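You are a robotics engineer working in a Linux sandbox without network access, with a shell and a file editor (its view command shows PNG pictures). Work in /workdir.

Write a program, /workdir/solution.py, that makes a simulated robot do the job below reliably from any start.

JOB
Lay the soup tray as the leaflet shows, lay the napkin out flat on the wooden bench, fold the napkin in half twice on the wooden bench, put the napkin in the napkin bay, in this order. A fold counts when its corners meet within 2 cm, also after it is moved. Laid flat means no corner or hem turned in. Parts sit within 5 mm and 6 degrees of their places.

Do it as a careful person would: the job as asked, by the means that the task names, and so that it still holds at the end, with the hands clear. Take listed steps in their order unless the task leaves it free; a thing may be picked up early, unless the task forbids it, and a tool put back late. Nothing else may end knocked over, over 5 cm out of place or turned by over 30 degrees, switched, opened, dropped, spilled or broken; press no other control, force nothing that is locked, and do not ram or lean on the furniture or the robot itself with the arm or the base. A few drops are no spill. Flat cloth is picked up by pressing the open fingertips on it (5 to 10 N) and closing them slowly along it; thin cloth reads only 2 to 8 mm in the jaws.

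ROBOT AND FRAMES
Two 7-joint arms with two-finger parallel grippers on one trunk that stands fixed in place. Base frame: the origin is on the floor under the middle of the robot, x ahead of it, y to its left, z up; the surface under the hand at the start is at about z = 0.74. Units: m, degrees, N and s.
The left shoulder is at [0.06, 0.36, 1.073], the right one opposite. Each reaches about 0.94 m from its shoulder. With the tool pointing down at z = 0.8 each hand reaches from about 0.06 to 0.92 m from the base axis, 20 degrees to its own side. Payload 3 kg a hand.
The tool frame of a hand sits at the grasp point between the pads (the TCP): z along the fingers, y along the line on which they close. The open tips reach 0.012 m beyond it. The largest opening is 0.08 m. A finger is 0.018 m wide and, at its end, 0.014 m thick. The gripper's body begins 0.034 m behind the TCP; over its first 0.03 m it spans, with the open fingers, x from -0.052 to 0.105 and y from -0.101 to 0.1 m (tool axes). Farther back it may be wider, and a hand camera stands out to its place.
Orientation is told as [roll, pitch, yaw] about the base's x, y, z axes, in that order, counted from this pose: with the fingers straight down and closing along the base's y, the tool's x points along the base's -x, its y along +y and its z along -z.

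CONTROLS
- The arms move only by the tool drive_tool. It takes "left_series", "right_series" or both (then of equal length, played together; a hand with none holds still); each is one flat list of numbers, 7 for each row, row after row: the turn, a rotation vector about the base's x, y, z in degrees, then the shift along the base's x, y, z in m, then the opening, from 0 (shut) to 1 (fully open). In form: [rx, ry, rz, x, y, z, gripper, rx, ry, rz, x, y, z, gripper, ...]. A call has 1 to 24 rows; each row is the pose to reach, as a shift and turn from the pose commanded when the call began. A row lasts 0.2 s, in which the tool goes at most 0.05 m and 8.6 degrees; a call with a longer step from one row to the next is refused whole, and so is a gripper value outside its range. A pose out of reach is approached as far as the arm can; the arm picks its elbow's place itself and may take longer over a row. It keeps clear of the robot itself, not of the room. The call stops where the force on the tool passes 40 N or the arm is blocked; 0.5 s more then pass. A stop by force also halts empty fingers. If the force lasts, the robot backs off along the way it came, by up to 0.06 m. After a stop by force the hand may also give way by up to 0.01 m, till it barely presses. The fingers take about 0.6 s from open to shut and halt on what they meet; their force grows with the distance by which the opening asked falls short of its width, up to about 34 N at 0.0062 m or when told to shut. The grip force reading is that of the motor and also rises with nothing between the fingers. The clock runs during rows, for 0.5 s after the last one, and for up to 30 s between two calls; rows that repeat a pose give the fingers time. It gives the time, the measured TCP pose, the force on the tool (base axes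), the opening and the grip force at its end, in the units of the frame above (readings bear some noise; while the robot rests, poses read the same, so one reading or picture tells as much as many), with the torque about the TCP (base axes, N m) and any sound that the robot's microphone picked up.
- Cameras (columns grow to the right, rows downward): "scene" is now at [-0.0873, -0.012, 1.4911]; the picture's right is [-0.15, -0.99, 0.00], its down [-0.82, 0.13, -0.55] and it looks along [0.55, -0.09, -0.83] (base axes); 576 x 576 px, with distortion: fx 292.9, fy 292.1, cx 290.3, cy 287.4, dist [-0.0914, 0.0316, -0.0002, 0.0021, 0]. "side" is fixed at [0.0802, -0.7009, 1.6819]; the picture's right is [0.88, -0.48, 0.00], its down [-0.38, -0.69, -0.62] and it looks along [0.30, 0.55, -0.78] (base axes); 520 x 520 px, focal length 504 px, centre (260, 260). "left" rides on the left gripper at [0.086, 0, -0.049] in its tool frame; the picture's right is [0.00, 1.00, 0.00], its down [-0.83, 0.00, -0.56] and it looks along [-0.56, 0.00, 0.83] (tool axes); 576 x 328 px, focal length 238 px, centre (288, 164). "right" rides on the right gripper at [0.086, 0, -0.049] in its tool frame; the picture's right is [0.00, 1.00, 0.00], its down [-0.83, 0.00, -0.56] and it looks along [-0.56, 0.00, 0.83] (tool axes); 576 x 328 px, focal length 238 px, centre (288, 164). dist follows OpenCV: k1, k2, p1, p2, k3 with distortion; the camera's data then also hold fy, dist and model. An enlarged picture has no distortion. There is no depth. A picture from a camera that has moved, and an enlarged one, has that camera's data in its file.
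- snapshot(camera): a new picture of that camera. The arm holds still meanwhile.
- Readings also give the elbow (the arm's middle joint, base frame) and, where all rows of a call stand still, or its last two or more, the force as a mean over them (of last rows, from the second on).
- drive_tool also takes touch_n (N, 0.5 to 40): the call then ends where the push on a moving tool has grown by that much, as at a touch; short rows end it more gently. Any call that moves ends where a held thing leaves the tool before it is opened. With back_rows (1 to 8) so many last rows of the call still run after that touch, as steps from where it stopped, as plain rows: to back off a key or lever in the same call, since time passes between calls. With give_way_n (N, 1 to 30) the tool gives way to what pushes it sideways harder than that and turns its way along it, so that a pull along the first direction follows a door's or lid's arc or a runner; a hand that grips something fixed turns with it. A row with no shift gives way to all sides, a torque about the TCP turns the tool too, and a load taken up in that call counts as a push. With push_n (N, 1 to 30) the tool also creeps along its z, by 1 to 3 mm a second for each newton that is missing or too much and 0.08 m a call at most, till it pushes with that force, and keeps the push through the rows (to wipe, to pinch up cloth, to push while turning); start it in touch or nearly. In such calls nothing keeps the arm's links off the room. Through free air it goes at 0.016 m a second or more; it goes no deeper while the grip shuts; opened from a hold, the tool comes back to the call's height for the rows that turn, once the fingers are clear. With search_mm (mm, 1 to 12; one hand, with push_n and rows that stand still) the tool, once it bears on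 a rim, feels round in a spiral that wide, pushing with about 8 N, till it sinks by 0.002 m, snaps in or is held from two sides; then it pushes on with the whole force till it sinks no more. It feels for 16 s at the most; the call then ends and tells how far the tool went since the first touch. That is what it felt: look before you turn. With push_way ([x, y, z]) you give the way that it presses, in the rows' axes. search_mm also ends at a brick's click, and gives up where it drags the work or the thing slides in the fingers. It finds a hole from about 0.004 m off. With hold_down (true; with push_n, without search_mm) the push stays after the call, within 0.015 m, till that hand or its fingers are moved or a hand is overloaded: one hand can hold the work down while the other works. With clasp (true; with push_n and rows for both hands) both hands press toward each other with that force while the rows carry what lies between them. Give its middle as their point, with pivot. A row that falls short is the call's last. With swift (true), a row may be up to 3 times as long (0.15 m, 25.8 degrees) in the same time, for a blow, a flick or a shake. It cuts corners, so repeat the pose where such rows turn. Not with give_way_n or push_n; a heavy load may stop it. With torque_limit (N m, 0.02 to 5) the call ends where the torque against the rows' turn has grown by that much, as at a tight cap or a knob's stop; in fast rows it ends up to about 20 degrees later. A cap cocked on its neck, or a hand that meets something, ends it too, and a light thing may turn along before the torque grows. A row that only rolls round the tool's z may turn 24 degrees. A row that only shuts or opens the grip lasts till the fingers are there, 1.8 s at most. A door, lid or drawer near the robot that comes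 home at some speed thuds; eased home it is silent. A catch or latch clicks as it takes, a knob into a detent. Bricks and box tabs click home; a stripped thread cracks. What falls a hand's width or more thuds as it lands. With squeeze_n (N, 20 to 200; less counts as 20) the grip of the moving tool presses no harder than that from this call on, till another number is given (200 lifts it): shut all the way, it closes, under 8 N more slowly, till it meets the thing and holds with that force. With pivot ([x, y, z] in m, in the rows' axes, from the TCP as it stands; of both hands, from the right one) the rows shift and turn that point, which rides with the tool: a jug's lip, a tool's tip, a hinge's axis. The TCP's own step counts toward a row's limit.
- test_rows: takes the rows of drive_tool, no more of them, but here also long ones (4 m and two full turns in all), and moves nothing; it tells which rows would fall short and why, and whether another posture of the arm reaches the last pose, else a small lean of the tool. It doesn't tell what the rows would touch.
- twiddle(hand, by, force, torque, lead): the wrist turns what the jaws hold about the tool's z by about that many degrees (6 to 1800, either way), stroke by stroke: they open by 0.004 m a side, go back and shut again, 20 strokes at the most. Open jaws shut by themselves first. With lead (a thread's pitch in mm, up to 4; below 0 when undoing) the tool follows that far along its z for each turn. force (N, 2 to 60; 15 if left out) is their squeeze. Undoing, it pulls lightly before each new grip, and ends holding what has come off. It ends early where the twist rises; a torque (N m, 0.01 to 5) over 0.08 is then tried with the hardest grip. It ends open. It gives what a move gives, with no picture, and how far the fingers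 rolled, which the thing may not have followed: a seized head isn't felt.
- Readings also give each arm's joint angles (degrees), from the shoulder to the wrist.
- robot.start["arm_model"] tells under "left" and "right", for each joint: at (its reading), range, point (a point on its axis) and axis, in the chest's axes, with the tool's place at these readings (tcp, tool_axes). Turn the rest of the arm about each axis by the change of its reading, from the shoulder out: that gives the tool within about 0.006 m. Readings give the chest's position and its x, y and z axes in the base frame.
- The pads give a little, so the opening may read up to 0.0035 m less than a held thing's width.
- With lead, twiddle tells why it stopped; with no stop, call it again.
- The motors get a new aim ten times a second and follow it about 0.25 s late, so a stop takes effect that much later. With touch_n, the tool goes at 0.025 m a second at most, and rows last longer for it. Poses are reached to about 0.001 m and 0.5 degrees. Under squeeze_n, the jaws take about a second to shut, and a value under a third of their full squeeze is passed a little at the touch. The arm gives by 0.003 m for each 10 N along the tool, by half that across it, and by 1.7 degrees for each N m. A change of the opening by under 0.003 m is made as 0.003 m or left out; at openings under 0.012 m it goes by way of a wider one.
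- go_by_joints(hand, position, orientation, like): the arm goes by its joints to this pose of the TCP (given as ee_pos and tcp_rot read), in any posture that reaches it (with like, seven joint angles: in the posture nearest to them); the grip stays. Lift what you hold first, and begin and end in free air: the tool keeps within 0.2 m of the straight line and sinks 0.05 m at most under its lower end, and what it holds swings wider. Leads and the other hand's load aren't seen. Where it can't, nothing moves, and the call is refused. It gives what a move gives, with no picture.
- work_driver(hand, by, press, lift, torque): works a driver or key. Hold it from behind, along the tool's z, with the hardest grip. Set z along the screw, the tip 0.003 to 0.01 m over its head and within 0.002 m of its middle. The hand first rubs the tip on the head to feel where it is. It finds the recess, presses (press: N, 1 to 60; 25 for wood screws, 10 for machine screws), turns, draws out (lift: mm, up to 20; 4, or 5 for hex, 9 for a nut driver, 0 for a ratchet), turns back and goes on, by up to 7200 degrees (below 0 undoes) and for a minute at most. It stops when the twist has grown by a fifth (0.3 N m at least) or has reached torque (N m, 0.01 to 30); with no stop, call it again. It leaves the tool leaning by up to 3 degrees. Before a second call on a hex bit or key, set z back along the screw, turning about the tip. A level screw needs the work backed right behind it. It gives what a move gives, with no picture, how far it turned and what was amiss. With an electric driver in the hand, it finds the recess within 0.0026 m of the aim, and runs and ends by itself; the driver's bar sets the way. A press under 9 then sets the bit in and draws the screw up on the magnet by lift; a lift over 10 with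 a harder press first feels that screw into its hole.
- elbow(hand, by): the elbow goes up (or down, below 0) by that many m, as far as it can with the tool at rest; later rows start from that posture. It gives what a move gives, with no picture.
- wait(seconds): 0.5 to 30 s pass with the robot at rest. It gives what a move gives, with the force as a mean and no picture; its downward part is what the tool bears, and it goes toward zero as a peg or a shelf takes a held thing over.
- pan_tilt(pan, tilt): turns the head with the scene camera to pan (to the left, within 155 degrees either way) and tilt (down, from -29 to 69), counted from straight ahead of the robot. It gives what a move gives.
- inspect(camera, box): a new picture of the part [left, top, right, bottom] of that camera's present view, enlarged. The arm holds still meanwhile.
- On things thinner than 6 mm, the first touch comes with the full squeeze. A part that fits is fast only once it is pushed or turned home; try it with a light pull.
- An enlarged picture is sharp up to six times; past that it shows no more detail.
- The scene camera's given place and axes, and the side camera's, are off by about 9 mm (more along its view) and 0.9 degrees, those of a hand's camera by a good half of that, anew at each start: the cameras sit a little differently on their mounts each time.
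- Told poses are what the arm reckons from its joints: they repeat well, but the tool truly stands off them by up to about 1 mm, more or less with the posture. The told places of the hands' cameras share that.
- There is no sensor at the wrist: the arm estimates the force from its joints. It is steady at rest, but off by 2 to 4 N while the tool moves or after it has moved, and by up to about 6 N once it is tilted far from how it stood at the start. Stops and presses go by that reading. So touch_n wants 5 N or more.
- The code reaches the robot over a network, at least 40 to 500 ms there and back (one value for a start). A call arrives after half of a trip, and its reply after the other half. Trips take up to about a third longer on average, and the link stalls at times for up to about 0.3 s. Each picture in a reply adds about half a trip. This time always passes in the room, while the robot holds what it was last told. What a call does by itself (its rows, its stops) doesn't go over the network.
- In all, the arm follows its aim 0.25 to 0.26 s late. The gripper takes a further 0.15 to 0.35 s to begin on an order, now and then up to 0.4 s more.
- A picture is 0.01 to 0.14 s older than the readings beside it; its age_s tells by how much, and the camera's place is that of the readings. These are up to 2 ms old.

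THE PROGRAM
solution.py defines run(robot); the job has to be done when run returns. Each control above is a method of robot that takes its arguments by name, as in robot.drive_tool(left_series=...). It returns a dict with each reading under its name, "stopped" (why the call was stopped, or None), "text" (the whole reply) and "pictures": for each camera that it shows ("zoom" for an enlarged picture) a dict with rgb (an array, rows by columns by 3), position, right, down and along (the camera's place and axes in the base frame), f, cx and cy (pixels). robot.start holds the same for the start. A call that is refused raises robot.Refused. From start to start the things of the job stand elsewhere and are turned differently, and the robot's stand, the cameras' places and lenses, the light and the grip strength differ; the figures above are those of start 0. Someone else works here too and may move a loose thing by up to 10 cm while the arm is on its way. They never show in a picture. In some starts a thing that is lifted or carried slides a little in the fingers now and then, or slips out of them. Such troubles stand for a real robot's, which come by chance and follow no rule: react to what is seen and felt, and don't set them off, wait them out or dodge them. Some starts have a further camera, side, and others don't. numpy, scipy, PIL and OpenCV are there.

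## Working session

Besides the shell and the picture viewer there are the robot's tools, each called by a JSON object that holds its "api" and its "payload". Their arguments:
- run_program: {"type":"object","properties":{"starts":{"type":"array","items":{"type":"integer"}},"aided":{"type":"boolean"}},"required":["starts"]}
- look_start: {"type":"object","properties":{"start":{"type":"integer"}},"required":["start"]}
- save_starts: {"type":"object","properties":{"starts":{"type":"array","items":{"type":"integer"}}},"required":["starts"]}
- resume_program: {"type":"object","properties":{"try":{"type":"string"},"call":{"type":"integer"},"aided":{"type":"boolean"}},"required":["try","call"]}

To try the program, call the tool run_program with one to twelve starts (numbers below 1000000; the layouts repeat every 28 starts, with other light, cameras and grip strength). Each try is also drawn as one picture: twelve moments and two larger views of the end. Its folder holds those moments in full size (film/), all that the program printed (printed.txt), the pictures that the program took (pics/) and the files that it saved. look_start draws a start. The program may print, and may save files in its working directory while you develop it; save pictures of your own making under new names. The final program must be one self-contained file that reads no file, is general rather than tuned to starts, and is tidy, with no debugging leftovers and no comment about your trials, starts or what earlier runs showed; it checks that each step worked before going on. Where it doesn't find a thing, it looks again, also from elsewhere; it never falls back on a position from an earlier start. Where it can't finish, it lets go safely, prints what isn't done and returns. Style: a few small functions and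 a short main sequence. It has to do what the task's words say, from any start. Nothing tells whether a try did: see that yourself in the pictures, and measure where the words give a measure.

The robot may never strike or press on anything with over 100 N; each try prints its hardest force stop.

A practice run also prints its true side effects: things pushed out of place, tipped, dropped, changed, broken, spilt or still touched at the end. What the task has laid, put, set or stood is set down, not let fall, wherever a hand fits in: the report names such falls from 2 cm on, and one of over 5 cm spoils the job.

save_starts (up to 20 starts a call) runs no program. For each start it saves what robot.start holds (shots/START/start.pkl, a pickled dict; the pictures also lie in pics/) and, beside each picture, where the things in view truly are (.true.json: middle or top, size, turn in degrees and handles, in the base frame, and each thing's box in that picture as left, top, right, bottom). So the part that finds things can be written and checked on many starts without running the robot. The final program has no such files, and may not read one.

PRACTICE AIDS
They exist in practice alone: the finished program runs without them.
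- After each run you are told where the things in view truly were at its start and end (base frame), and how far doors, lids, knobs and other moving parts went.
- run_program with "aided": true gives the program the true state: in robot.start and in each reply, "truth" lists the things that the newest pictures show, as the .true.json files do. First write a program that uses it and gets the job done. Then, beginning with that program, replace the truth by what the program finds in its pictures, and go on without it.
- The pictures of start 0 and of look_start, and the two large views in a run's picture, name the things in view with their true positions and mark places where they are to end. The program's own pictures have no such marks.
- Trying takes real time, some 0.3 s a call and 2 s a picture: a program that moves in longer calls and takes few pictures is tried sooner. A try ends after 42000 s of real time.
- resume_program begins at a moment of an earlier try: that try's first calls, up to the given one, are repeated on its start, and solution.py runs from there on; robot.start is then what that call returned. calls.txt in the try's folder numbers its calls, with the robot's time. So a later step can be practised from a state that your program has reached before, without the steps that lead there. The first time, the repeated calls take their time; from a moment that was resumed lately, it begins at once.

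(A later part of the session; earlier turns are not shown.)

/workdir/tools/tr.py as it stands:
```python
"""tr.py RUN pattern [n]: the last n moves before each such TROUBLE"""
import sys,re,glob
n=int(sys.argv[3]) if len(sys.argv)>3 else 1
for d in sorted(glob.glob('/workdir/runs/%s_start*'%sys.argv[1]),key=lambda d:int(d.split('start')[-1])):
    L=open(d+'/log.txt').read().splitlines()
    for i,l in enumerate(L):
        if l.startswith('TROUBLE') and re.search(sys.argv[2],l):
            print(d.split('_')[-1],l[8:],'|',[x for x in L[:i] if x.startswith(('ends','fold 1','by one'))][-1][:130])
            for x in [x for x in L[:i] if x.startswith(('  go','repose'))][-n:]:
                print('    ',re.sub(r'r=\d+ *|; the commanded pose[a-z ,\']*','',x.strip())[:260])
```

```bash
cd /workdir && cat part/82_spreading* part/25_arms*
```

```text
# ---------------------------------------------------------------- spreading the napkin

def sides_of(corners):
    return np.linalg.norm(np.roll(corners, -1, 0) - corners, axis=1)


def flaws(sheet):
    """The worst flaw of the nearly flat napkin's outline, where 1 is the limit."""
    corners, hems = sheet.corners(90), sheet.hems()
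    apart = np.linalg.norm(corners[:, None] - sheet.outline, axis=2)
    tucked = 1 - uniform_filter1d(np.where(apart.min(0) > 0.035, hems, 1), 12, mode="wrap").min()
    notch = (((np.roll(sheet.outline, 7, 0) + np.roll(sheet.outline, -7, 0)) / 2 - sheet.outline) * -sheet.inward).sum(1).max()
    note("flat?", sheet.share, sides_of(corners), apart.min(1), hems.mean(), tucked, notch)  # DEV
    return max((1.02 - sheet.share) / 0.04, (SIDE - sides_of(corners).min()) / 0.013, apart.min(1).max() / 0.013,
               tucked / 0.55, notch / 0.005, (1 - hems.mean()) / 0.1)


def dog_ears(bench, sheet):
    """Those corners of the nearly flat napkin that enlarged pictures show to be turned in."""
    corners = sheet.corners(90)
    gaps = [sheet.enlarged(bench.arms, xy + 0.025 * unit(corners.mean(0) - xy), 0.075).bluntness(xy) for xy in corners]
    note_ears(corners, gaps)  # DEV
    return [xy for xy, gap in zip(corners, gaps) if gap > 0.009]


def snug(sheet, hold):
    """The hold, moved across its line till each hand is at the edge of the cloth."""
    depths, inward = np.arange(-0.012, 0.03, 0.001), -towards(hold.way)
    left, right = (xy + depths[sheet.sample(sheet.mask, xy + depths[:, None] * inward).argmax()] * inward for xy in hold.ends.values())
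    return Hold((left + right) / 2, hold.line + (heading(left - right) - hold.line + 180) % 360 - 180, hold.side, distance(left, right) / 2)


def choose_hold(bench, sheet, ease, failed, last, ears):
    """The best hold on one hem: wide, at corners, and rather not on the hem that was held last or at a dog-ear.

    Returns it and the ways, counted from its line, that the corners in it face; or None.
    """
    relief, points, count = bench.relief(), sheet.outline.copy(), len(sheet.outline)
    is_tip = np.zeros(count, bool)
    for k, point in sheet.tips().items():
        points[np.arange(k - 2, k + 3) % count], is_tip[np.arange(k - 2, k + 3) % count] = point, True
    first, steps = (index.ravel() for index in np.mgrid[0:count, 36:min(count // 2, 82) + 1])
    final = (first + steps) % count
    a, b = points[first], points[final]
    chords, along = np.linalg.norm(b - a, axis=1), unit(b - a)
    inward = along[:, ::-1] * [-1, 1]
    sums = np.cumsum(np.tile(np.maximum(sheet.hems(), 0.65 * sheet.grain()), 2))
    score = ramp((sums[first + steps - 5] - sums[first + 5]) / (steps - 10), 0.35, 0.9)
    score *= (0.004 * steps < 1.04 * chords) & (chords < 1.03 * SIDE)
    for end, index, way in ((a, first, 1), (b, final, -1)):
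        score *= (unit(points[(index + 6 * way) % count] - end) * way * along).sum(1) > 0.93
        for depth in (0.012, PLEAT + FOOT + 0.008):
            score *= sheet.sample(sheet.mask, end + 0.008 * way * along + depth * inward) > 0
    score *= chords + 0.07 * is_tip[first] * (is_tip[final] | (along @ towards(68) > 0)) + 0.07 * is_tip[final]
    if last is not None:
        score *= np.where(inward @ towards(last.way) < -0.8, 0.55, 1)
    for xy in ears:
        score *= np.where(np.minimum(*np.linalg.norm([a - xy, b - xy], axis=2)) < 0.05, 0.5, 1)
    for hold in failed:
        score *= (np.linalg.norm((a + b) / 2 - hold.middle, axis=1) > 0.025) | (abs(chords / 2 - INSET - hold.half) > 0.02)
    best, seen = (0.035, None), set()
    for k in np.argsort(-score)[:np.count_nonzero(score)]:
        if score[k] > best[0] and (key := (first[k] // 3, final[k] // 3)) not in seen:
            seen.add(key)
            hold = Hold.between(a[k], b[k], INSET)
            value = score[k] * ease[hold.side, hold.half > 0.12] * (1 - hold_effort(relief, hold) / 16)
            if value > best[0] and is_free(bench, relief, np.array([a[k], b[k]]), 0.005):
                best = value, (snug(sheet, hold), [90 + 90 * side * hold.side for side, index in ((-1, first[k]), (1, final[k])) if is_tip[index]])
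    note("choice", best[0], best[1] and (str(best[1][0]), best[1][1], hold_effort(relief, best[1][0])), is_tip.sum() // 5)  # DEV
    return best[1]


def lay_crowding(relief, end):
    """How near the hands come to other things while they draw the napkin out to this end and let go of it."""
    steps = [*SLOPE[2:], (-0.03, 0.04, -34), *LANDING, (0.01, 0.008, 0, FULLY_OPEN)]
    return max(relief.crowding(hand_points(step[3] if step[3:] else 0) @ rotation.T + position)
               for step in steps for position, rotation in end.poses(*step).values())


def plan_lay(relief, squares, hold, corners):
    """The cost and place of the best lay by this hold: one that leaves the hem wanted next, that at a held corner, within reach."""
    options, wide, best = [], hold.half > 0.12, (np.inf, None)
    shifts = [(np.cos(np.radians(corners[0])), 0), (0, 5), (-1, 8)] if len(corners) == 1 else [(0, 0), (-1, 3)]
    for hems in squares:
        for way, (cost, hem, halving) in hems.items():
            folding = min(halving, hems[(way + 90) % 360][2] + 6)
            beside = min(hems[round(hem.line + a) % 360][0] for a in corners or (0, 180))
            later = 0.25 * min(hems[(way + 180) % 360][0], 12) + 0.5 * min(folding, 20) if wide else 0.6 * min(beside, 16)
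            for shift, extra in shifts[:1 if wide else 3] if hem.side == hold.side and cost < 25 else ():
                end = hold.within(hem, shift)
                options.append((hold_effort(relief, end) + hang_effort(end, -SWEEP) + later + extra, (hem, shift)))
    for cost, place in sorted(options, key=lambda option: option[0]):
        if cost < best[0]:
            cost += 2 * max(lay_crowding(relief, end.within(*place)) for end in (hold, widest(hold)))
            best = min(best, (cost, place), key=lambda option: option[0])
    note("ends", [(best[1] and str(hold.within(*best[1])), best[0])])  # DEV
    return best


def ease_of_lays(relief, squares):
    """How well, from 0 to 1, the napkin can be laid by a hem on either side of it, held narrowly or at full width."""
    return {(side, half > 0.12): ramp(plan_lay(relief, squares, Hold((0, 0), 90, side, half), [])[0], 50, 25)
            for side in (-1, 1) for half in (0.09, 0.139)}


def lay_by_two(bench, squares, hold, corners):
    """Lift the napkin by its hem and draw it out on the bench. Returns where that hem lies now."""
    arms, (cost, place) = bench.arms, plan_lay(bench.relief(), squares, hold, corners)
    require(cost < 55, "there is no room on the bench for the napkin")
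    if len(corners) == 2 and hold.half > 0.125:
        hover(bench, hold.wider(-0.025).astride(0.08), GAPE)
        hold = aim_at_corners(bench, hold)
    else:
        hover(bench, hold.astride(0.045), GAPE)
    take(arms, hold, towards(hold.way))
    carry(arms, hold, hold.within(*place), -AMIDST, HANG)
    end = draw_taut(arms, hold.within(*place), -AMIDST).within(*place)
    shake(arms, end, -AMIDST)
    require(not arms.go(end.poses(-SWEEP, HANG), step=0.03, hold=2), "the napkin could not be carried")
    note_cloth(arms, "settled")  # DEV
    require(not arms.go(*(end.poses(*step) for step in SLOPE), step=0.035), "the napkin could not be drawn out")
    set_down(arms, end)
    return end


def kite_pose(head, way, back, z):
    """The left hand's pose so far back from where it lays the napkin's head."""
    return fingertips(head - back * towards(way), z, tool(way % 180 - 90))


def plan_kite(bench):
    """The place and the way to which one hand best draws the napkin, so that both can then take a hem beside its head."""
    def cost(kite):
        head, way = kite
        right, left = head - 0.28 * towards(way + np.array([20, -20])).T
        hems = [min(hold_effort(relief, hem), 20) for hem in (Hold.between(right, head, 0.03), Hold.between(head, left, 0.03))]
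        at_head, at_tail = (effort(relief, {"left": kite_pose(head, way, back, 0.01)}) for back in (0, 0.33))
        hanging = stretch("left", *eased("left", *kite_pose(head, way, 0.41, 0.41)))
        return sum(hems) + 2 * at_head + min(at_tail, 20) / 2 + 10 * hanging ** 2 + 6 * (way > 180)

    relief, shape = bench.relief(), np.array([(0.03, 0), (-0.12, 0.06), (-0.12, -0.06), (-0.25, 0.11), (-0.25, -0.11), (-0.33, -0.08), (-0.39, 0)])
    kites = [(np.array([x, bench.left - y]), way) for x in np.arange(0.47, 0.8, 0.03) for y in np.arange(0.05, 0.5, 0.03)
             for way in (*range(30, 101, 10), *range(220, 281, 10))]
    kites = [(head, way) for head, way in kites if is_free(bench, relief, on_tray([*head, way], shape), 0.01)]
    require(kites, "there is no room on the bench for the napkin")
    note("kite", min(kites, key=cost), min(map(cost, kites)))  # DEV
    return min(kites, key=cost)


def choose_pinch(bench, sheet, shunned):
    """The left hand's pose for a pinch at a corner of the cloth, or else at its edge, but on the tray in its middle."""
    def cost(option):
        xy, extra, (position, rotation) = option
        return (effort(relief, {"left": (position - 0.008 * UP, rotation)}) + extra - 10 * distance(xy, sheet.middle)
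                + sum(8 * ramp(distance(xy, place), 0.16, 0.04) for place in shunned))

    relief, tips, options = bench.relief(), sheet.tips(), []
    places = [(sheet.outline[k] + 0.028 * sheet.inward[k], 4 * (k not in tips)) for k in [*tips, *range(0, len(sheet.outline), 6)]]
    if bench.is_on_tray(sheet.middle):
        places = [(sheet.middle + 0.02 * towards(a), 0) for a in range(0, 360, 45)]
    for xy, extra in places:
        if sheet.sample(sheet.mask, xy + 0.012 * towards(np.arange(0, 360, 60)).T).all() and xy[0] > bench.front + 0.03 and xy[1] < bench.left - 0.03:
            z, bearing = 0.016 + 0.008 * bench.is_on_tray(xy), heading(xy - SHOULDER["left"][:2])
            options += [(xy, extra + abs(lean) / 20, fingertips(xy, z, tool(bearing + yaw, lean)))
                        for yaw, lean in ((0, 0), (-60, 0), (-120, 0), (60, 0), (0, -12), (0, -20), (-170, 20), (-170, 30))]
    require(options, "the napkin lies where it cannot be picked up")
    note("by one", min(map(cost, options)), min(options, key=cost)[:2])  # DEV
    return min(options, key=cost)[2]


def lay_by_one(bench, pose, head, way):
    """Lift the napkin with the left hand and draw it out along way, up to the place for its head."""
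    arms, length = bench.arms, 0.39
    hover(bench, {"left": pose}, 0.04)
    pinch(arms, ["left"], np.zeros(2))
    middle = head - length / 2 * towards(way)
    lift = [(pose[0] + (length + 0.03 if bench.is_on_tray(pose[0]) else 0.1) * UP, pose[1]),
            (at(pose[0][:2] + 0.3 * (middle - pose[0][:2]), BENCH + length + 0.05), pose[1])]
    slope = [kite_pose(head, way, z, z) for z in (length + 0.02, 0.3, 0.2, 0.1, 0.008)]
    stopped = arms.go(*({"left": eased("left", *step)} for step in lift + slope[:1]), step=0.04, hold=2)
    require(not stopped and not arms.go(*({"left": eased("left", *step)} for step in slope[1:]), step=0.04), "the napkin could not be carried")
    press(arms, ["left"])
    work_fingers(arms, ["left"], 0.04, np.zeros(2))


def spread(bench, squares, near):
    """Lay the napkin out again and again, each time by a longer stretch of hem, till it lies flat.

    Returns it and the hold on the hem that was laid last, if any.
    """
    (head, way), ease = plan_kite(bench), ease_of_lays(bench.relief(), squares)
    holds, shunned, last, most, stalled = [], [], None, 0, 0
    for tries in range(60):
        sheet = look_at_napkin(bench, near)
        ears = dog_ears(bench, sheet) if sheet.share > 0.95 else []
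        if sheet.share > 0.95 and flaws(sheet) < 1 + 0.4 * ramp(tries, 14, 30) and not ears:
            if min(hold_effort(bench.relief(), hold) for hold in creases(sheet.corners(90))) < 14:
                return sheet, last
        require(_D["sim"] < _D.get("limit", 1e9), "out of practice time")  # DEV
        most, stalled = (sheet.share, 0) if sheet.share > most + 0.05 else (most, stalled + (not holds))
        choice = choose_hold(bench, sheet, ease, holds[:-2], last, ears) if stalled < (10 if sheet.share > 0.8 else 4) else None
        try:
            if choice:
                holds.append(choice[0])
                end = lay_by_two(bench, squares, *choice)
                holds, shunned, last, near = [], [], end, end.middle - SIDE / 2 * towards(end.way)
            else:
                pose = choose_pinch(bench, sheet, shunned)
                shunned.append(pose[0])
                lay_by_one(bench, pose, head, way)
                holds, shunned, last, near, most = [], [head], None, head - 0.16 * towards(way), 0
        except Unfinished as trouble:
            note("TROUBLE", trouble)  # DEV
            near = sheet.middle
        withdraw(bench)
    raise Unfinished("the napkin could not be laid flat")


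# ---------------------------------------------------------------- the arms

SHOULDER = {"left": np.array([0.06, 0.36, 1.073]), "right": np.array([0.06, -0.36, 1.073])}
LENS, SIGHT = np.array([0.086, 0.0, -0.049]), unit(np.array([-0.56, 0.0, 0.83]))
FULLY_OPEN = 0.08


def box(low, high, pitch=0.012):
    return np.array(list(itertools.product(*(np.linspace(a, b, int((b - a) / pitch) + 2) for a, b in zip(low, high)))))


BODY = np.vstack([box((-0.021, -0.102, -0.036), (0.021, 0.102, -0.035)), box((-0.02, -0.1, -0.105), (0.02, 0.1, -0.06), 0.04),
                  box((-0.053, -0.017, -0.08), (-0.03, 0.017, -0.035), 0.02), box((0.07, -0.016, -0.07), (0.104, 0.016, -0.042), 0.02),
                  box((-0.045, -0.045, -0.15), (0.045, 0.045, -0.11), 0.05), box((-0.08, -0.08, -0.24), (0.08, 0.08, -0.17), 0.08)])
FINGER = np.vstack([box((-0.009, 0, -0.008), (0.009, 0.014, 0.012), 0.007), box((-0.01, 0.008, -0.035), (0.01, 0.026, -0.024), 0.01)])


def fingers(opening):
    return [(FINGER + [0, opening / 2, 0]) * [1, side, 1] for side in (-1, 1)]


def hand_points(opening):
    return np.vstack([BODY, *fingers(opening)])


def yaw_and_lean(hand, position, rotation):
    """The tool's yaw, taken within the range of the arm's last joint, that range's middle, and the tool's lean."""
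    lean = swing(-UP, rotation[:, 2])
    middle = heading(position - 0.2 * rotation[:, 2] - SHOULDER[hand]) + (45 if hand == "right" else -45)
    yaw = middle + (heading(-(lean.T @ rotation)[:, 0]) - middle + 180) % 360 - 180
    return yaw, middle, Rot.from_matrix(lean).as_rotvec()


def stretch(hand, position, rotation):
    """How near the elbow is to fully bent or fully straight: 0 is easy, from 1 on the pose is out of reach."""
    wrist = position - 0.207 * rotation[:, 2] - SHOULDER[hand]
    along = wrist @ rotation[:, 2]
    span = np.hypot(along, np.linalg.norm(wrist - along * rotation[:, 2]) - 0.088)
    return max(0, (0.29 - span) / 0.06, (span - 0.64) / 0.065)


def strain(hand, position, rotation):
    """The same for the elbow and the last joint together."""
    yaw, middle, _ = yaw_and_lean(hand, position, rotation)
    return max(stretch(hand, position, rotation), (abs(yaw - middle) - 100) / 45)


def eased(hand, position, rotation):
    """The pose, leant towards or away from the shoulder as far as it takes to bring it well within reach."""
    across = np.cross(UP, position - SHOULDER[hand])
    for lean in sorted(range(-40, 41, 2), key=abs):
        if stretch(hand, position, turn(across, lean) @ rotation) < 0.75:
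            return position, turn(across, lean) @ rotation
    return position, rotation


def between(hand, start, end, shares):
    """Poses on the way from start to end, turning the way round that the last joint allows."""
    (yaw0, _, lean0), (yaw1, _, lean1) = yaw_and_lean(hand, *start[:2]), yaw_and_lean(hand, *end[:2])
    return [(start[0] + s * (end[0] - start[0]),
             Rot.from_rotvec(lean0 + s * (lean1 - lean0)).as_matrix() @ tool(yaw0 + s * (yaw1 - yaw0))) for s in shares]


def viewpoint(target, span, yaw, slant):
    """The tool's pose from which its camera looks at target, slant degrees off straight down."""
    rotation = tool(yaw, 34 - slant)
    return target - rotation @ (span * SIGHT + LENS), rotation


def as_rows(origin, way):
    """The numbers for drive_tool that lead from the origin's pose through these (position, rotation, opening)."""
    return [float(value) for position, rotation, opening in way for value in (
        *Rot.from_matrix(rotation @ origin[1].T).as_rotvec(degrees=True), *(position - origin[0]), np.clip(opening / FULLY_OPEN, 0, 1))]


class Arms:
    """The robot, its latest readings and what has been learnt of its hand cameras."""

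    def __init__(self, robot):
        self.robot, self.state, self.misses = robot, dict(robot.start), 0
        self.opening = {hand: FULLY_OPEN for hand in HANDS}
        self.mount = {hand: np.zeros(6) for hand in HANDS}
        self.wood = {hand: np.array([0.22, 0.35]) for hand in HANDS}

    def pose(self, hand):
        rotation = Rot.from_euler("xyz", self.state[hand + "_tcp_rot"], degrees=True).as_matrix() @ DOWN
        return np.array(self.state[hand + "_ee_pos"]), rotation

    def width(self, hand):
        return self.state[hand + "_gripper_width"]

    def path(self, goals, step, rows):
        """Rows of (position, rotation, opening) for each hand; None in a goal keeps what was before."""
        now = {hand: (*self.pose(hand), self.opening[hand]) for hand in goals[0]}
        path = {hand: [] for hand in now}
        for goal in goals:
            ends = {hand: tuple(a if b is None else b for a, b in itertools.zip_longest(now[hand], goal[hand])) for hand in now}
            count = rows
            for hand in now:
                sweep = [Rot.from_matrix(r) for _, r in between(hand, now[hand], ends[hand], np.linspace(0, 1, 7))]
                degrees = 6 * max(np.degrees((a.inv() * b).magnitude()) for a, b in zip(sweep, sweep[1:]))
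                count = max(count, int(degrees / 8) + 1, int(np.linalg.norm(ends[hand][0] - now[hand][0]) / step) + 1)
            shares = np.arange(1, count + 1) / count
            for hand in now:
                openings = now[hand][2] + shares * (ends[hand][2] - now[hand][2])
                path[hand] += [(*p, o) for p, o in zip(between(hand, now[hand], ends[hand], shares), openings)]
            now = ends
        return path

    def go(self, *goals, step=0.045, rows=1, hold=0, **options):
        """Drive through the goals, each {hand: (position, rotation, opening)}. Returns why it stopped, or None."""
        path = {hand: way + way[-1:] * hold for hand, way in self.path(goals, step, rows).items()}
        origin = {hand: self.pose(hand) for hand in path}
        for first in range(0, len(next(iter(path.values()))), 24):
            series = {}
            for hand, way in path.items():
                part = way[first:first + 24]
                series[hand + "_series"] = as_rows(origin[hand], part)
                origin[hand], self.opening[hand] = part[-1][:2], part[-1][2]
            self.state.update(self.robot.drive_tool(**series, **options))
            note_move(self, path, origin, options)  # DEV
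            if self.state["stopped"]:
                return self.state["stopped"]
            if "push_n" not in options and not all(self.is_at(hand, *origin[hand]) for hand in path):
                return "fell short"
        return None

    def shut(self, hands):
        """Shut the fingers till they grip with their full force."""
        for _ in range(4):
            if not self.go({hand: (None, None, 0.0) for hand in hands}, hold=2) and all(
                    self.state[hand + "_grip_force"] > 15 for hand in hands):
                return

    def is_at(self, hand, position, rotation):
        here, turned = self.pose(hand)
        return np.linalg.norm(here - position) < 0.008 and Rot.from_matrix(turned @ rotation.T).magnitude() < 0.06

    def repose(self, hand, position, rotation):
        """Go by the joints, through free air, into the arm's natural posture for this pose."""
        yaw, middle, _ = yaw_and_lean(hand, position, rotation)
        side = 1 if hand == "right" else -1
        like = [side * (middle - side * 45), 10, 0, 125, 0, 45, side * (middle - yaw) - 45]
        try:
            self.state.update(self.robot.go_by_joints(
                hand=hand, position=position.tolist(), like=[float(joint) for joint in like],
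                orientation=Rot.from_matrix(rotation @ DOWN).as_euler("xyz", degrees=True).tolist()))
            note("repose", hand, position, self.state[hand + "_joint angles"])  # DEV
        except self.robot.Refused:
            note("repose refused", hand, position)  # DEV
            return False
        return self.is_at(hand, position, rotation)

    def look(self, hand, part=None):
        """A picture by this hand's camera, or an enlarged part of one, with its own fingers masked out."""
        reply = self.robot.snapshot(camera=hand) if part is None else self.robot.inspect(camera=hand, box=part)
        view = View(reply["pictures"][hand if part is None else "zoom"], self.mount[hand], self.wood[hand])
        position, rotation = self.pose(hand)
        for finger in fingers(self.width(hand)):
            view.free &= ~view.cover(finger @ rotation.T + position, 7)
        note_view(self, hand, reply, view)  # DEV
        return view
```

```bash
cd /workdir && cat part/70_napkin* part/90_main* dev/cloth_run.py dev/full_run.py; cat dev/hooks.py | head -150
```

```text
# ---------------------------------------------------------------- seeing the napkin

SIDE, PIXEL = 0.30, 0.001


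def line_through(points):
    """The line that fits these points best, in homogeneous form."""
    dx, dy, x, y = cv2.fitLine(np.float32(points * 1000), cv2.DIST_HUBER, 2, 0.01, 0.01)[:, 0]
    return np.cross([x / 1000, y / 1000, 1], [dx, dy, 0])


class Sheet:
    """The napkin as seen from straight above. Its outline runs anticlockwise, in steps of 4 mm."""

    def __init__(self, view, middle, z):
        self.view, self.z, self.corner = view, z, np.asarray(middle[:2]) - 0.4
        tint, free = (ground(view, image, z, self.corner, (800, 800), PIXEL) for image in (view.tint, view.free))
        self.white = ramp(tint[..., 0], 0.8, 0.2).astype(np.float32)
        red = cv2.morphologyEx(np.uint8((tint[..., 0] > 0.4) & (tint[..., 1] < 0.05)) & free, cv2.MORPH_OPEN, np.ones((3, 3)))
        cloth = (tint[..., 0] - 2 * tint[..., 1] > 0.36) & cv2.dilate(red, disc(0.014)) & free
        cloth = cv2.morphologyEx(cloth, cv2.MORPH_CLOSE, disc(0.014))
        rim = max(cv2.findContours(cloth, cv2.RETR_EXTERNAL, cv2.CHAIN_APPROX_NONE)[0], key=cv2.contourArea, default=np.zeros((1, 1, 2), int))
        self.mask = cv2.fillPoly(np.zeros_like(cloth), [rim], 1)
        self.share = self.mask.sum() * (PIXEL / SIDE) ** 2
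        self.whole = not (cv2.dilate(self.mask, disc(0.008)) > free).any()
        rim = gaussian_filter1d(self.corner + PIXEL * rim[:, 0, ::-1], 2.5, axis=0, mode="wrap")
        run = np.r_[0, np.cumsum(np.linalg.norm(np.diff(rim, axis=0), axis=1))]
        self.outline = np.array([np.interp(np.arange(0, run[-1] + 1e-6, 0.004), run, rim[:, k]) for k in (0, 1)]).T
        self.inward = unit(np.roll(self.outline, -2, 0) - np.roll(self.outline, 2, 0))[:, ::-1] * [-1, 1]
        self.middle = (self.outline.min(0) + self.outline.max(0)) / 2

    def sample(self, image, xy):
        return map_coordinates(image, np.moveaxis((xy - self.corner) / PIXEL, -1, 0), order=1)

    def enlarged(self, arms, xy, reach):
        """What lies within reach of this place, from an enlarged picture of the left camera, which has not moved since."""
        pixels = self.view.project(np.array([at(xy + reach * towards(a), self.z) for a in range(0, 360, 45)]))
        part = np.clip([pixels.min(0), pixels.max(0)], 0, self.view.free.shape[::-1])
        return Sheet(arms.look("left", [int(value) for value in part.ravel()]), xy, self.z)

    def bluntness(self, xy):
        """How far the corner about here falls short of the point where its two edges meet."""
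        k = np.linalg.norm(self.outline - xy, axis=1).argmin()
        edges = [line_through(self.outline[(k + way * np.arange(6, 14)) % len(self.outline)]) for way in (1, -1)]
        point = np.cross(*edges)
        return np.linalg.norm(self.outline - point[:2] / point[2], axis=1).min()

    def hems(self):
        """How much each place of the outline is a hem: red at first, with a white line running along behind."""
        depths = np.arange(0.008, 0.043, 0.002)
        inward = unit(gaussian_filter1d(self.inward, 2, axis=0, mode="wrap"))
        across = self.sample(self.white * self.mask, self.outline[:, None] + depths[:, None] * inward[:, None])
        across = uniform_filter1d(across, 10, axis=0, mode="wrap")
        return ramp(across[:, depths > 0.024].max(1) - across[:, depths < 0.021].max(1), 0.2, 0.5)

    def grain(self):
        """How much each place of the outline runs along the lines of the pattern."""
        dx, dy = np.gradient(cv2.GaussianBlur(self.white, (0, 0), 2)) * cv2.erode(self.mask, disc(0.012))
        size, bearing = np.hypot(dx, dy), 4 * np.arctan2(dy, dx)
        total, cos, sin = (self.sample(cv2.GaussianBlur(size * part, (0, 0), 12), self.outline + 0.02 * self.inward)
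                           for part in (1, np.cos(bearing), np.sin(bearing)))
        bearing = 4 * np.arctan2(*gaussian_filter1d(self.inward, 3, axis=0, mode="wrap").T[::-1])
        return ramp((cos * np.cos(bearing) + sin * np.sin(bearing)) / (total + 1e-6), 0.1, 0.5)

    def tips(self):
        """The square corners of the outline that look like the napkin's own: {place in the outline: point}."""
        outline, depths, tips = self.outline, np.arange(0.006, 0.058, 0.002), {}
        lines = [np.exp(-((depths - margin) / 0.005) ** 2) for margin in np.arange(0.024, 0.043, 0.003)]
        jut = ((np.roll(outline, 8, 0) / 2 + np.roll(outline, -8, 0) / 2 - outline) * self.inward).sum(1)
        for k in np.flatnonzero((jut > 0.012) & (jut == maximum_filter1d(jut, 11, mode="wrap"))):
            ahead, behind = (outline[(k + way * np.array([3, 7, 12])) % len(outline)] for way in (1, -1))
            a, b = unit(ahead[2] - ahead[0]), unit(behind[2] - behind[0])
            if 55 < angle(a, b) < 125:
                point = ahead[1] + a * np.linalg.solve(np.c_[a, -b], behind[1] - ahead[1])[0]
                white = self.sample(self.white * self.mask, point + depths[:, None, None] * a + depths[:, None] * b)
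                if max(np.corrcoef(white.ravel(), np.maximum.outer(p, q).ravel())[0, 1] for p in lines for q in lines) > 0.62:
                    tips[k] = point
        return tips

    def corner_near(self, xy, ways):
        """The corner about here between the edges that face these two ways, or None."""
        axes = towards(np.array(ways)).T
        near = (self.outline - xy) @ axes.T
        near = near[abs(near).max(1) < 0.08]
        tip = near[near.sum(1).argmax()] if len(near) else np.ones(2)
        return xy + near[np.linalg.norm(near - tip, axis=1) < 0.009].max(0) @ axes if abs(tip).max() < 0.05 else None

    def corners(self, line):
        """The corners of the quadrangle that fits the outline, anticlockwise; the first side runs about along line."""
        slope = -cv2.minAreaRect(np.float32(self.outline * [1000, -1000]))[2]
        slope += 90 * round((line - slope) / 90)
        lines = []
        for a in slope + np.arange(0, 360, 90):
            along, depth = (self.outline @ np.array([towards(a), towards(a + 90)]).T).T
            along, depth = ramp(along, along.min(), along.max()), ramp(depth, depth.min(), depth.max())
            lines.append(line_through(self.outline[(abs(along - 0.5) < 0.36) & (depth < 0.4)]))
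        crossings = np.cross(np.roll(lines, 1, axis=0), lines)
        return crossings[:, :2] / crossings[:, 2:]


def make_way(bench, xy):
    """Take the right hand well aside if the left one is to work at a place on its side."""
    if xy[1] < 0.08:
        bench.rest("right")


def look_at_napkin(bench, xy, span=0.42):
    """The napkin as the left camera shows it from above, sought from this place on."""
    for place in (xy, (0.75, bench.left - 0.2), (0.45, bench.left - 0.22), bench.tray, (0.8, bench.left - 0.25)):
        for _ in range(5):
            make_way(bench, place)
            yaw, slant = (30, 5) if place[1] < -0.05 else (0, np.clip((place[0] - 0.55) * 120, 0, 30))
            view = bench.view("left", place[:2] + 0.1 * span * towards(yaw), span, yaw, slant)
            sheet = Sheet(view.without(bench.pieces), place, FLOOR if bench.is_on_tray(place) else BENCH + 0.001)
            note_sheet(sheet)  # DEV
            if sheet.share < 0.06:
                break
            if sheet.whole and distance(sheet.middle, place) < 0.12:
                return sheet
            place, span = sheet.middle + 0.5 * (not sheet.whole) * (sheet.middle - place[:2]), min(span + 0.03, 0.5)
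        else:
            return sheet
    raise Unfinished("the napkin was not found")


# ---------------------------------------------------------------- the job

def look_round(bench):
    """Find the tray with each hand's camera, the bench's edges, the leaflet and the tableware."""
    bench.rest("right")
    bench.find_tray("left")
    bench.find_edges()
    bench.rest("left")
    bench.find_tray("right")
    bench.find_leaflet()
    bench.find_pieces(WARE)


def stand_clear(bench):
    """Set down whatever is still held and take both hands away."""
    arms = bench.arms
    if bench.held:
        descend(arms, "right", at(arms.pose("right")[0], BENCH + 0.012), arms.pose("right")[1])
        let_go(arms, min(WIDTHS[bench.held.kind] + 0.009, FULLY_OPEN))
        bench.held = None
    for step in (withdraw, lambda bench: bench.rest("right"), lambda bench: bench.rest("left")):
        with contextlib.suppress(Unfinished):
            step(bench)


def run(robot):
    bench = Bench(Arms(robot))
    steps = [(look_round, "find the things"), (lay_tray, "lay the tray"),
             (serve_napkin, "lay the napkin flat, fold it twice and put it in its bay"), (check_tray, "check the tray once more")]
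    try:
        while steps:
            steps[0][0](bench)
            note_step(bench, steps[0][1])  # DEV
            steps.pop(0)
    except (Unfinished, robot.Refused) as trouble:
        print(f"Stopped, because {trouble}. Not done:", "; ".join(name for _, name in steps))
    stand_clear(bench)
import re as _re
def start_no(robot):
    m=_re.search(r'start(\d+)',_os.getcwd())
    key=tuple(np.round(robot.start['left_ee_pos'],3))
    return int(m[1]) if m else _STARTS.get(key,0)
def setup(robot):
    _D['watch']=True
    bench=Bench(Arms(robot))
    robot.pan_tilt(pan=22,tilt=52)
    bench.rest("right"); bench.find_tray("left"); bench.find_edges(); bench.rest("left")
    bench.find_tray("right"); bench.find_leaflet(); bench.travel("right",*STANDBY)
    for step in LAYING: bench.pieces.append(place_of(bench,step))
    _pickle.dump(dict(tray=bench.tray,leaflet=bench.leaflet,front=bench.front,left=bench.left,mount=bench.arms.mount,wood=bench.arms.wood),open('bench.pkl','wb'))
    return bench
_look=look_at_napkin
def look_at_napkin(bench,xy,span=0.42):
    sheet=_look(bench,xy,span)
    if span<0.35 and sheet.share<0.6:
        p=sheet.view.project(np.c_[sheet.outline,np.full(len(sheet.outline),BENCH+.005)]); a,b=p.min(0)-12,p.max(0)+12
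        with contextlib.suppress(Exception): bench.arms.look('left',[int(max(a[0],0)),int(max(a[1],0)),int(min(b[0],576)),int(min(b[1],328))]); note('  zoom',_D['n'])
    return sheet
def run(robot):
    global PLEAT,FOOT
    s=start_no(robot); note('start',s,_os.getcwd())
    _D['limit']=1150; _D['snaps']=('in bay',)
    bench=setup(robot)
    try:
        while _D['sim']<_D['limit']-330: serve_napkin(bench); note('DONE')
    except Unfinished as trouble: note('UNFINISHED',trouble)
    except Exception:
        import traceback; note('CRASH',traceback.format_exc())
_ORDER=[0,1,3,5,7,11,12,13,15,20,21,22]
_STARTS={(0.496, 0.175, 1.02): 0, (0.518, 0.177, 1.041): 1, (0.601, 0.231, 1.052): 2, (0.539, 0.196, 1.068): 3, (0.577, 0.224, 1.039): 4, (0.5, 0.152, 0.999): 5, (0.602, 0.341, 1.073): 6, (0.406, 0.056, 1.067): 7, (0.508, 0.179, 1.046): 8, (0.632, 0.28, 1.065): 9, (0.546, 0.287, 1.076): 10, (0.437, 0.278, 1.038): 11, (0.613, 0.281, 1.048): 12, (0.541, 0.272, 1.045): 13, (0.594, 0.186, 0.999): 14, (0.601, 0.212, 1.014): 15, (0.477, 0.274, 1.029): 16, (0.605, 0.242, 1.035): 17, (0.596, 0.336, 0.978): 18, (0.629, 0.187, 1.016): 19, (0.54, 0.174, 1.031): 20, (0.581, 0.255, 1.047): 21, (0.65, 0.253, 1.061): 22, (0.619, 0.213, 0.978): 23, (0.637, 0.162, 1.003): 24, (0.577, 0.165, 1.036): 25, (0.564, 0.221, 0.999): 26, (0.492, 0.18, 1.069): 27}
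def start_no(robot):
    return _STARTS.get(tuple(float(x) for x in np.round(robot.start['left_ee_pos'],3)),0)
_run,_stand,_look,_put=run,stand_clear,look_at_napkin,put_in_bay
def look_at_napkin(bench,xy,span=0.42):
    sheet=_look(bench,xy,span)
    if span<0.35 and sheet.share<0.35:
        p=sheet.view.project(np.c_[sheet.outline,np.full(len(sheet.outline),BENCH+.005)]); a,b=p.min(0)-12,p.max(0)+12
        with contextlib.suppress(Exception): bench.arms.look('left',[int(max(a[0],0)),int(max(a[1],0)),int(min(b[0],576)),int(min(b[1],328))]); note('  zoom',_D['n'])
    return sheet
def stand_clear(bench):
    note('JOB END t=%d'%_D['sim'])
    try:
        while _D['sim']<_D['limit']-330 and bench.pieces and not bench.held and bench.left:
            serve_napkin(bench); note('DONE t=%d'%_D['sim'])
    except Unfinished as trouble: note('UNFINISHED',trouble)
    _stand(bench)
def run(robot):
    _D['watch']=True; _D['limit']=1900; s=start_no(robot); _D['snaps']=('in bay',); _D['c']=s
    note('start',s)
    robot.pan_tilt(pan=10,tilt=52)
    try: _run(robot); note('END')
    except Exception:
        import traceback; note('CRASH',traceback.format_exc())
_STARTS={(0.496, 0.175, 1.02): 0, (0.518, 0.177, 1.041): 1, (0.601, 0.231, 1.052): 2, (0.539, 0.196, 1.068): 3, (0.577, 0.224, 1.039): 4, (0.5, 0.152, 0.999): 5, (0.602, 0.341, 1.073): 6, (0.406, 0.056, 1.067): 7, (0.508, 0.179, 1.046): 8, (0.632, 0.28, 1.065): 9, (0.546, 0.287, 1.076): 10, (0.437, 0.278, 1.038): 11, (0.613, 0.281, 1.048): 12, (0.541, 0.272, 1.045): 13, (0.594, 0.186, 0.999): 14, (0.601, 0.212, 1.014): 15, (0.477, 0.274, 1.029): 16, (0.605, 0.242, 1.035): 17, (0.596, 0.336, 0.978): 18, (0.629, 0.187, 1.016): 19, (0.54, 0.174, 1.031): 20, (0.581, 0.255, 1.047): 21, (0.65, 0.253, 1.061): 22, (0.619, 0.213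, 0.978): 23, (0.637, 0.162, 1.003): 24, (0.577, 0.165, 1.036): 25, (0.564, 0.221, 0.999): 26, (0.492, 0.18, 1.069): 27}


# ---- dev hooks
import time as _time, pickle as _pickle, os as _os
np.set_printoptions(suppress=True, precision=4, linewidth=200)
_KIND={'straw bowl stand':'stand','clay soup bowl':'bowl','soup bowl lid':'lid','sauce dish':'dish','cork coaster':'coaster','red clay tumbler':'tumbler','salt shaker':'shaker'}
_D={'log':None,'truth':[],'n':0,'t0':_time.time(),'sim':0,'calls':0}
def _fmt(x):
    if isinstance(x,(float,np.floating)): return '%.4g'%x
    if isinstance(x,(tuple,list)): return '('+' '.join(_fmt(y) for y in x)+')'
    if isinstance(x,np.ndarray): return '['+' '.join(_fmt(y) for y in np.round(x.astype(float),4).ravel())+']'
    return str(x)
def note(*a):
    line=' '.join(_fmt(x) for x in a)
    if _os.environ.get('OFFLINE'):
        if _os.environ['OFFLINE']=='1': print(line)
        return
    if _D['log'] is None: _D['log']=open('log.txt','a')
    _D['log'].write(line+'\n'); _D['log'].flush()
def note_move(arms,path,origin,options):
    s=arms.state; _D['sim']=s['time_s']
    note('  go t=%.1f r=%d'%(s['time_s'],_time.time()-_D['t0']),s['stopped'] or '',options or '',*[(h[0],np.array(s[h+'_ee_pos']),np.array(s[h+'_tcp_rot']),'err',round(1000*np.linalg.norm(s[h+'_ee_pos']-origin[h][0]),1),np.array(s[h+'_contact_force']),s[h+'_gripper_width'],s[h+'_grip_force']) for h in path])
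def note_view(arms,hand,reply,view):
    _D['n']+=1; _D['truth']=reply.get('truth') or []
    note('  view',_D['n'],hand,np.array(arms.state[hand+'_joint angles']))
    pic=dict(view.picture); pic['rgb']=cv2.imencode('.png',pic['rgb'])[1]
    pic.update(tcp=arms.pose(hand),width=arms.width(hand),mount=arms.mount[hand],wood=arms.wood[hand],truth=_D['truth'],hand=hand)
    _pickle.dump(pic,open('view%03d.pkl'%_D['n'],'wb'))
def _true(piece):
    T=[t for t in _D['truth'] if _KIND.get(t['name'])==piece.kind]
    if not T: return ''
    t=min(T,key=lambda t:distance(t['centre'],piece.middle))
    return 'true err %s tilt %s'%(_fmt(((piece.middle-t['centre'])*1000).round(1)),t['tilt'])
def note_piece(tag,piece,before=None):
    note(' ',tag,piece.kind,piece.middle,'tilt %.1f m %.2f c %.2f'%(piece.tilt(),piece.match,getattr(piece,'colour',-1)),'' if before is None else ('moved',((piece.middle-before.middle)*1000).round(1)),_true(piece))
def note_tray(tag,tray,quality,mount=None):
    T=[t for t in _D['truth'] if t['name']=='soup tray']
    note(' ',tag,tray,'q %.2f'%quality,'' if mount is None else np.r_[np.degrees(mount[:3]),mount[3:]*1000].round(2),T and (T[0]['centre'],T[0]['yaw']))
def note_leaflet(L):
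    T=[t for t in _D['truth'] if 'leaflet' in t['name']]
    note('  leaflet',L,T and L-np.r_[T[0]['centre'][:2]-.0965*towards(T[0]['yaw']+90),T[0]['yaw']+90])
def note_held(arms,held,seen):
    s=seen.within(*arms.pose('right')); T=[t for t in _D['truth'] if _KIND.get(t['name'])==held.kind]
    p,R=arms.pose('right')
    tr=T and ((min((np.array(t['centre']) for t in T),key=lambda c:distance(c,seen.middle))-p)@R-held.middle)*1000
    note('  held',held.kind,'seen-model',((s.middle-held.middle)*1000).round(1),'turn %.1f m %.2f'%(angle(s.axis,held.axis),seen.match),'true-model',tr if len(T)==0 else tr.round(1))
def _nap():
    T=[t for t in _D['truth'] if t['name']=='napkin']
    if not T: return 'napkin unseen'
    K=np.array(T[0]['own_corners']); _D['K']=K
    d=[int(round(1000*np.linalg.norm(K[i]-K[j]))) for i,j in ((0,1),(1,2),(2,3),(3,0),(0,2),(1,3))]
    return 'NAP open %.2f top %.3f d %s K %s'%(T[0]['lies_open'],T[0]['top_z'],d,(K*1000).round().astype(int).tolist())
def note_sheet(sheet):
    note(' sheet v%d share %.3f whole %d'%(_D['n'],sheet.share,sheet.whole),sheet.middle,_nap())
def note_cloth(arms,tag):
    if not _D.get('watch'): return note(' ',tag,[arms.width(h) for h in HANDS])
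    r=arms.robot.snapshot(camera='scene'); _D['truth']=r.get('truth') or []
    note(' ',tag,[arms.width(h) for h in HANDS],_nap())
def _snap(arms,tag,cams):
    _D['k']=_D.get('k',0)+1
    for c in cams:
        r=arms.robot.snapshot(camera=c); cv2.imwrite('s%03d_%s_%s.jpg'%(_D['k'],tag.replace(' ','_'),c[0]),r['pictures'][c]['rgb'][...,::-1])
def _off(hold):
    K=_D['K']; out=[]
    for h,c in hold.corners().items():
        k=K[np.argsort(np.linalg.norm(K[:,:2]-c,axis=1))[:2]]
        out.append([(int(1000*(q[:2]-c)@towards(hold.way)),int(1000*(q[:2]-c)@towards(hold.line)),int(1000*(q[2]-BENCH))) for q in k if distance(q,c)<0.1])
    return out
def note_snap(arms,tag,end=None,cams=HANDS):
    if _D.get('watch') and tag in _D.get('snaps',()): _snap(arms,tag,cams)
    if tag in ('low','down') and tag not in _D.get('snaps',()): return
    note_cloth(arms,tag)
    if end is not None and 'K' in _D and _D.get('watch'): note('  OFF',_off(end))
def note_corners(hold,corners):
    _nap(); K=_D.get('K')
    note('  corners',*[None if c is None else ('moved',((c-e)*1000).round(0),'err',None if K is None else ((c-K[np.linalg.norm(K[:,:2]-c,axis=1).argmin(),:2])*1000).round(0)) for c,e in zip(corners,hold.corners().values())])
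def note_fold(n):
    note('STAGE',n,'t=%d'%_D['sim'],_nap())
def note_strip(bench,end):
    if not _D.get('watch'): return
    arms=bench.arms
    arms.go({h:(at(arms.pose(h)[0],BENCH+0.06),) for h in HANDS})
    arms.go(end.wider(-0.025).astride(0.07),hold=1)
    for h in HANDS: bench.look(h)
    note('STRIPVIEWS',_D['n']-1,_D['n'],str(end),_nap())
def note_quarter(bench,corners):
    pass
def enough_lays():
    _D['flats']=_D.get('flats',0)+1; note('FLAT',_D['flats'])
    return _D['flats']>=_D.get('want',1) or _D['sim']>_D.get('limit',1e9)-130

def note_step(bench,name):
    note('STEP',name,'t=%d'%_D['sim'])
    if name.startswith('lay the tray'): _pickle.dump(dict(tray=bench.tray,leaflet=bench.leaflet,front=bench.front,left=bench.left,mount=bench.arms.mount,wood=bench.arms.wood),open('bench.pkl','wb'))
def note_ears(corners,gaps):
    _nap(); K=_D.get('K')
    note('EARS v%d'%_D['n'],[(round(1000*g,1),None if K is None else int(1000*np.linalg.norm(K[:,:2]-c,axis=1).min())) for c,g in zip(corners,gaps)])
```

```bash
cd /workdir && cat tools/ed.py; python tools/tr.py 092 'set down|drawn out' 2 | cut -c1-420
```

```text
def sub(f,a,b):
    f='/workdir/part/'+f.replace('.py','')+'.py' if '/' not in f else f
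    s=open(f).read(); assert s.count(a)==1,(f,a,s.count(a)); open(f,'w').write(s.replace(a,b))
def swap(f,start,end,new):
    """replace from start up to (not including) end; end None = to the end of file"""
    f='/workdir/part/'+f.replace('.py','')+'.py' if '/' not in f else f
    s=open(f).read(); assert s.count(start)==1,(f,start,s.count(start)); i=s.index(start); j=len(s) if end is None else s.index(end,i+1)
    open(f,'w').write(s[:i]+new+s[j:])
start25 the napkin could not be drawn out | ends ((([0.4498 0.3735] 80 1 0.139) 5.88))
     go t=794.2 (l [0.8291 0.4497 1.03] [5.6 -1.4 -100.5] err 0.5 [0.2 -0.5 -0.2] 0.0021 24.5) (r [0.7804 0.1755 1.032] [-30.9 -41.8 96.3] err 0.1 [-1.3 0.2 6.1] 0.0022 11.6)
     go t=797.8 (l [0.5828 0.4942 0.7996] [-34 0.3 -99.8] err 0.9 [0.6 -4 0.6] 0.0021 24.2) (r [0.5446 0.2127 0.8128] [29.9 -2.2 79.5] err 16.7 [-0.3 5 1.9] 0.0022 11.8)
start26 the napkin could not be set down | ends ((([0.662 0.2623] 90 -1 0.07805) 4.607))
     go t=1158.2 (l [0.5521 0.321 0.8022] [34.2 -9.5 -96.6] err 0.9 [-0.9 1.6 1.5] 0.002 34.4) (r [0.5521 0.1902 0.8021] [-34.7 -9.8 96.5] err 1.1 [0.4 -1.3 3.1] 0.0027 37.4)
     go t=1160.6 (l [0.603 0.3212 0.7603] [8.9 -11.2 -91.5] err 3.1 [-1.5 0.4 1] 0.002 35.2) (r [0.6031 0.1906 0.76] [-5.7 -11.6 91.2] err 3 [2.2 -1.1 0.1] 0.0024 36.8)
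start27 the napkin could not be set down | ends ((([0.4432 0.3604] 50 1 0.09713) 9.6))
     go t=351.6 (l [0.605 0.3805 0.7992] [-34.2 -0.8 -129.7] err 0.9 [0.1 -1.4 1.1] 0.0014 24.4) (r [0.4655 0.2149 0.801] [34.1 -0.3 49.9] err 1 [-2.4 1.1 -0.1] 0.0021 28)
     go t=354.5 (l [0.5627 0.4156 0.7595] [5.2 -0.4 -130.2] err 0.5 [-0.6 -1.2 1] 0 12.2) (r [0.424 0.2508 0.7583] [-4.8 -0.7 50] err 0.9 [-0.7 0.4 -1.3] 0.0021 27.6)
start32 the napkin could not be set down | ends ((([0.635 0.2981] 90 -1 0.07666) 2.252))
     go t=280.0 (l [0.5247 0.362 0.801] [34.2 -9.9 -96.9] err 0.7 [-0.4 2.8 -0.2] 0.0024 19.2) (r [0.5236 0.2335 0.8014] [-34.8 -9.9 97.2] err 1 [1.9 0 -0.7] 0.002 12.5)
     go t=282.8 (l [0.5786 0.3632 0.763] [-1 -11.5 -89.6] err 2.7 [-0.3 0.1 5.7] 0.0024 18.8) (r [0.5778 0.2343 0.7609] [-1.7 -11.7 90.4] err 1.3 [1 0 0.8] 0.002 12.7)
start41 the napkin could not be drawn out | ends ((([0.4565 0.4227] 70 1 0.13) 4.748))
     go t=155.5 (l [0.8396 0.4211 1.03] [9.1 -1.3 -110.1] err 0.7 [0.5 0.1 1.7] 0.0024 26.3) (r [0.7509 0.1788 1.033] [-12.9 -36.4 76.1] err 0.4 [-1.1 1.3 2.2] 0.002 26)
     go t=159.4 (l [0.6048 0.5087 0.8002] [-34.3 -0.4 -110.1] err 1.7 [-0.1 -4.6 2.3] 0.0026 26) (r [0.5217 0.2575 0.8074] [31.5 -2.1 69.4] err 10.2 [2 4.2 3.1] 0.002 26.3)
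start41 the napkin could not be drawn out | ends ((([0.6002 0.369] 100 -1 0.1101) 13.21))
     go t=998.2 (l [0.2246 0.421 1.031] [-21.5 -4.1 -79.2] err 1.4 [1.4 -1 1] 0.0019 26.6) (r [0.2643 0.1978 1.03] [0 0 100.2] err 0.7 [-1.2 2.3 1] 0.002 10.6)
     go t=1002.8 (l [0.4599 0.461 0.8128] [28.4 0.3 -80.1] err 17.3 [0.8 -1.1 1.4] 0.0019 25.7) (r [0.5101 0.2417 0.8] [-34.2 -0.3 100] err 0.5 [-2.6 2.7 2.7] 0.002 11.1)
start45 the napkin could not be set down | ends ((([0.6452 0.295] 80 -1 0.06571) 6.492))
     go t=290.7 (l [0.5474 0.3763 0.8017] [34.5 -10.3 -106.7] err 0.7 [-0.2 2.8 -1] 0.0026 23) (r [0.5254 0.2535 0.8019] [-34.5 -10.4 86.9] err 0.7 [1.1 1.7 1] 0.0022 17.6)
     go t=294.5 (l [0.6003 0.3662 0.763] [0.6 -12.2 -100] err 2.5 [0 0.9 6.5] 0.0026 22.8) (r [0.5785 0.2425 0.7603] [4.9 -12.6 79.1] err 1.2 [-1.8 1.9 1.3] 0.0022 17.6)
start45 the napkin could not be set down | ends ((([0.6225 0.3336] 90 -1 0.1105) 4.847))
     go t=446.8 (l [0.5113 0.4449 0.7998] [33.6 -0.1 -89.9] err 0.9 [-1.3 1.4 0.5] 0.0022 16.2) (r [0.5109 0.224 0.7986] [-34 -0.1 90.3] err 1.9 [2.1 2.7 0.4] 0.0019 16.2)
     go t=449.6 stopped in row 11 (right hand): the arm was blocked(l [0.5656 0.4444 0.7592] [2.8 0 -89.9] err 1 [-0.4 0.6 0.3] 0.0022 17) (r [0.5644 0.2266 0.7602] [-2.4 -4.5 89.8] err 2.2 [-0.5 1.5 0.4] 0.0019 15.7)
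```

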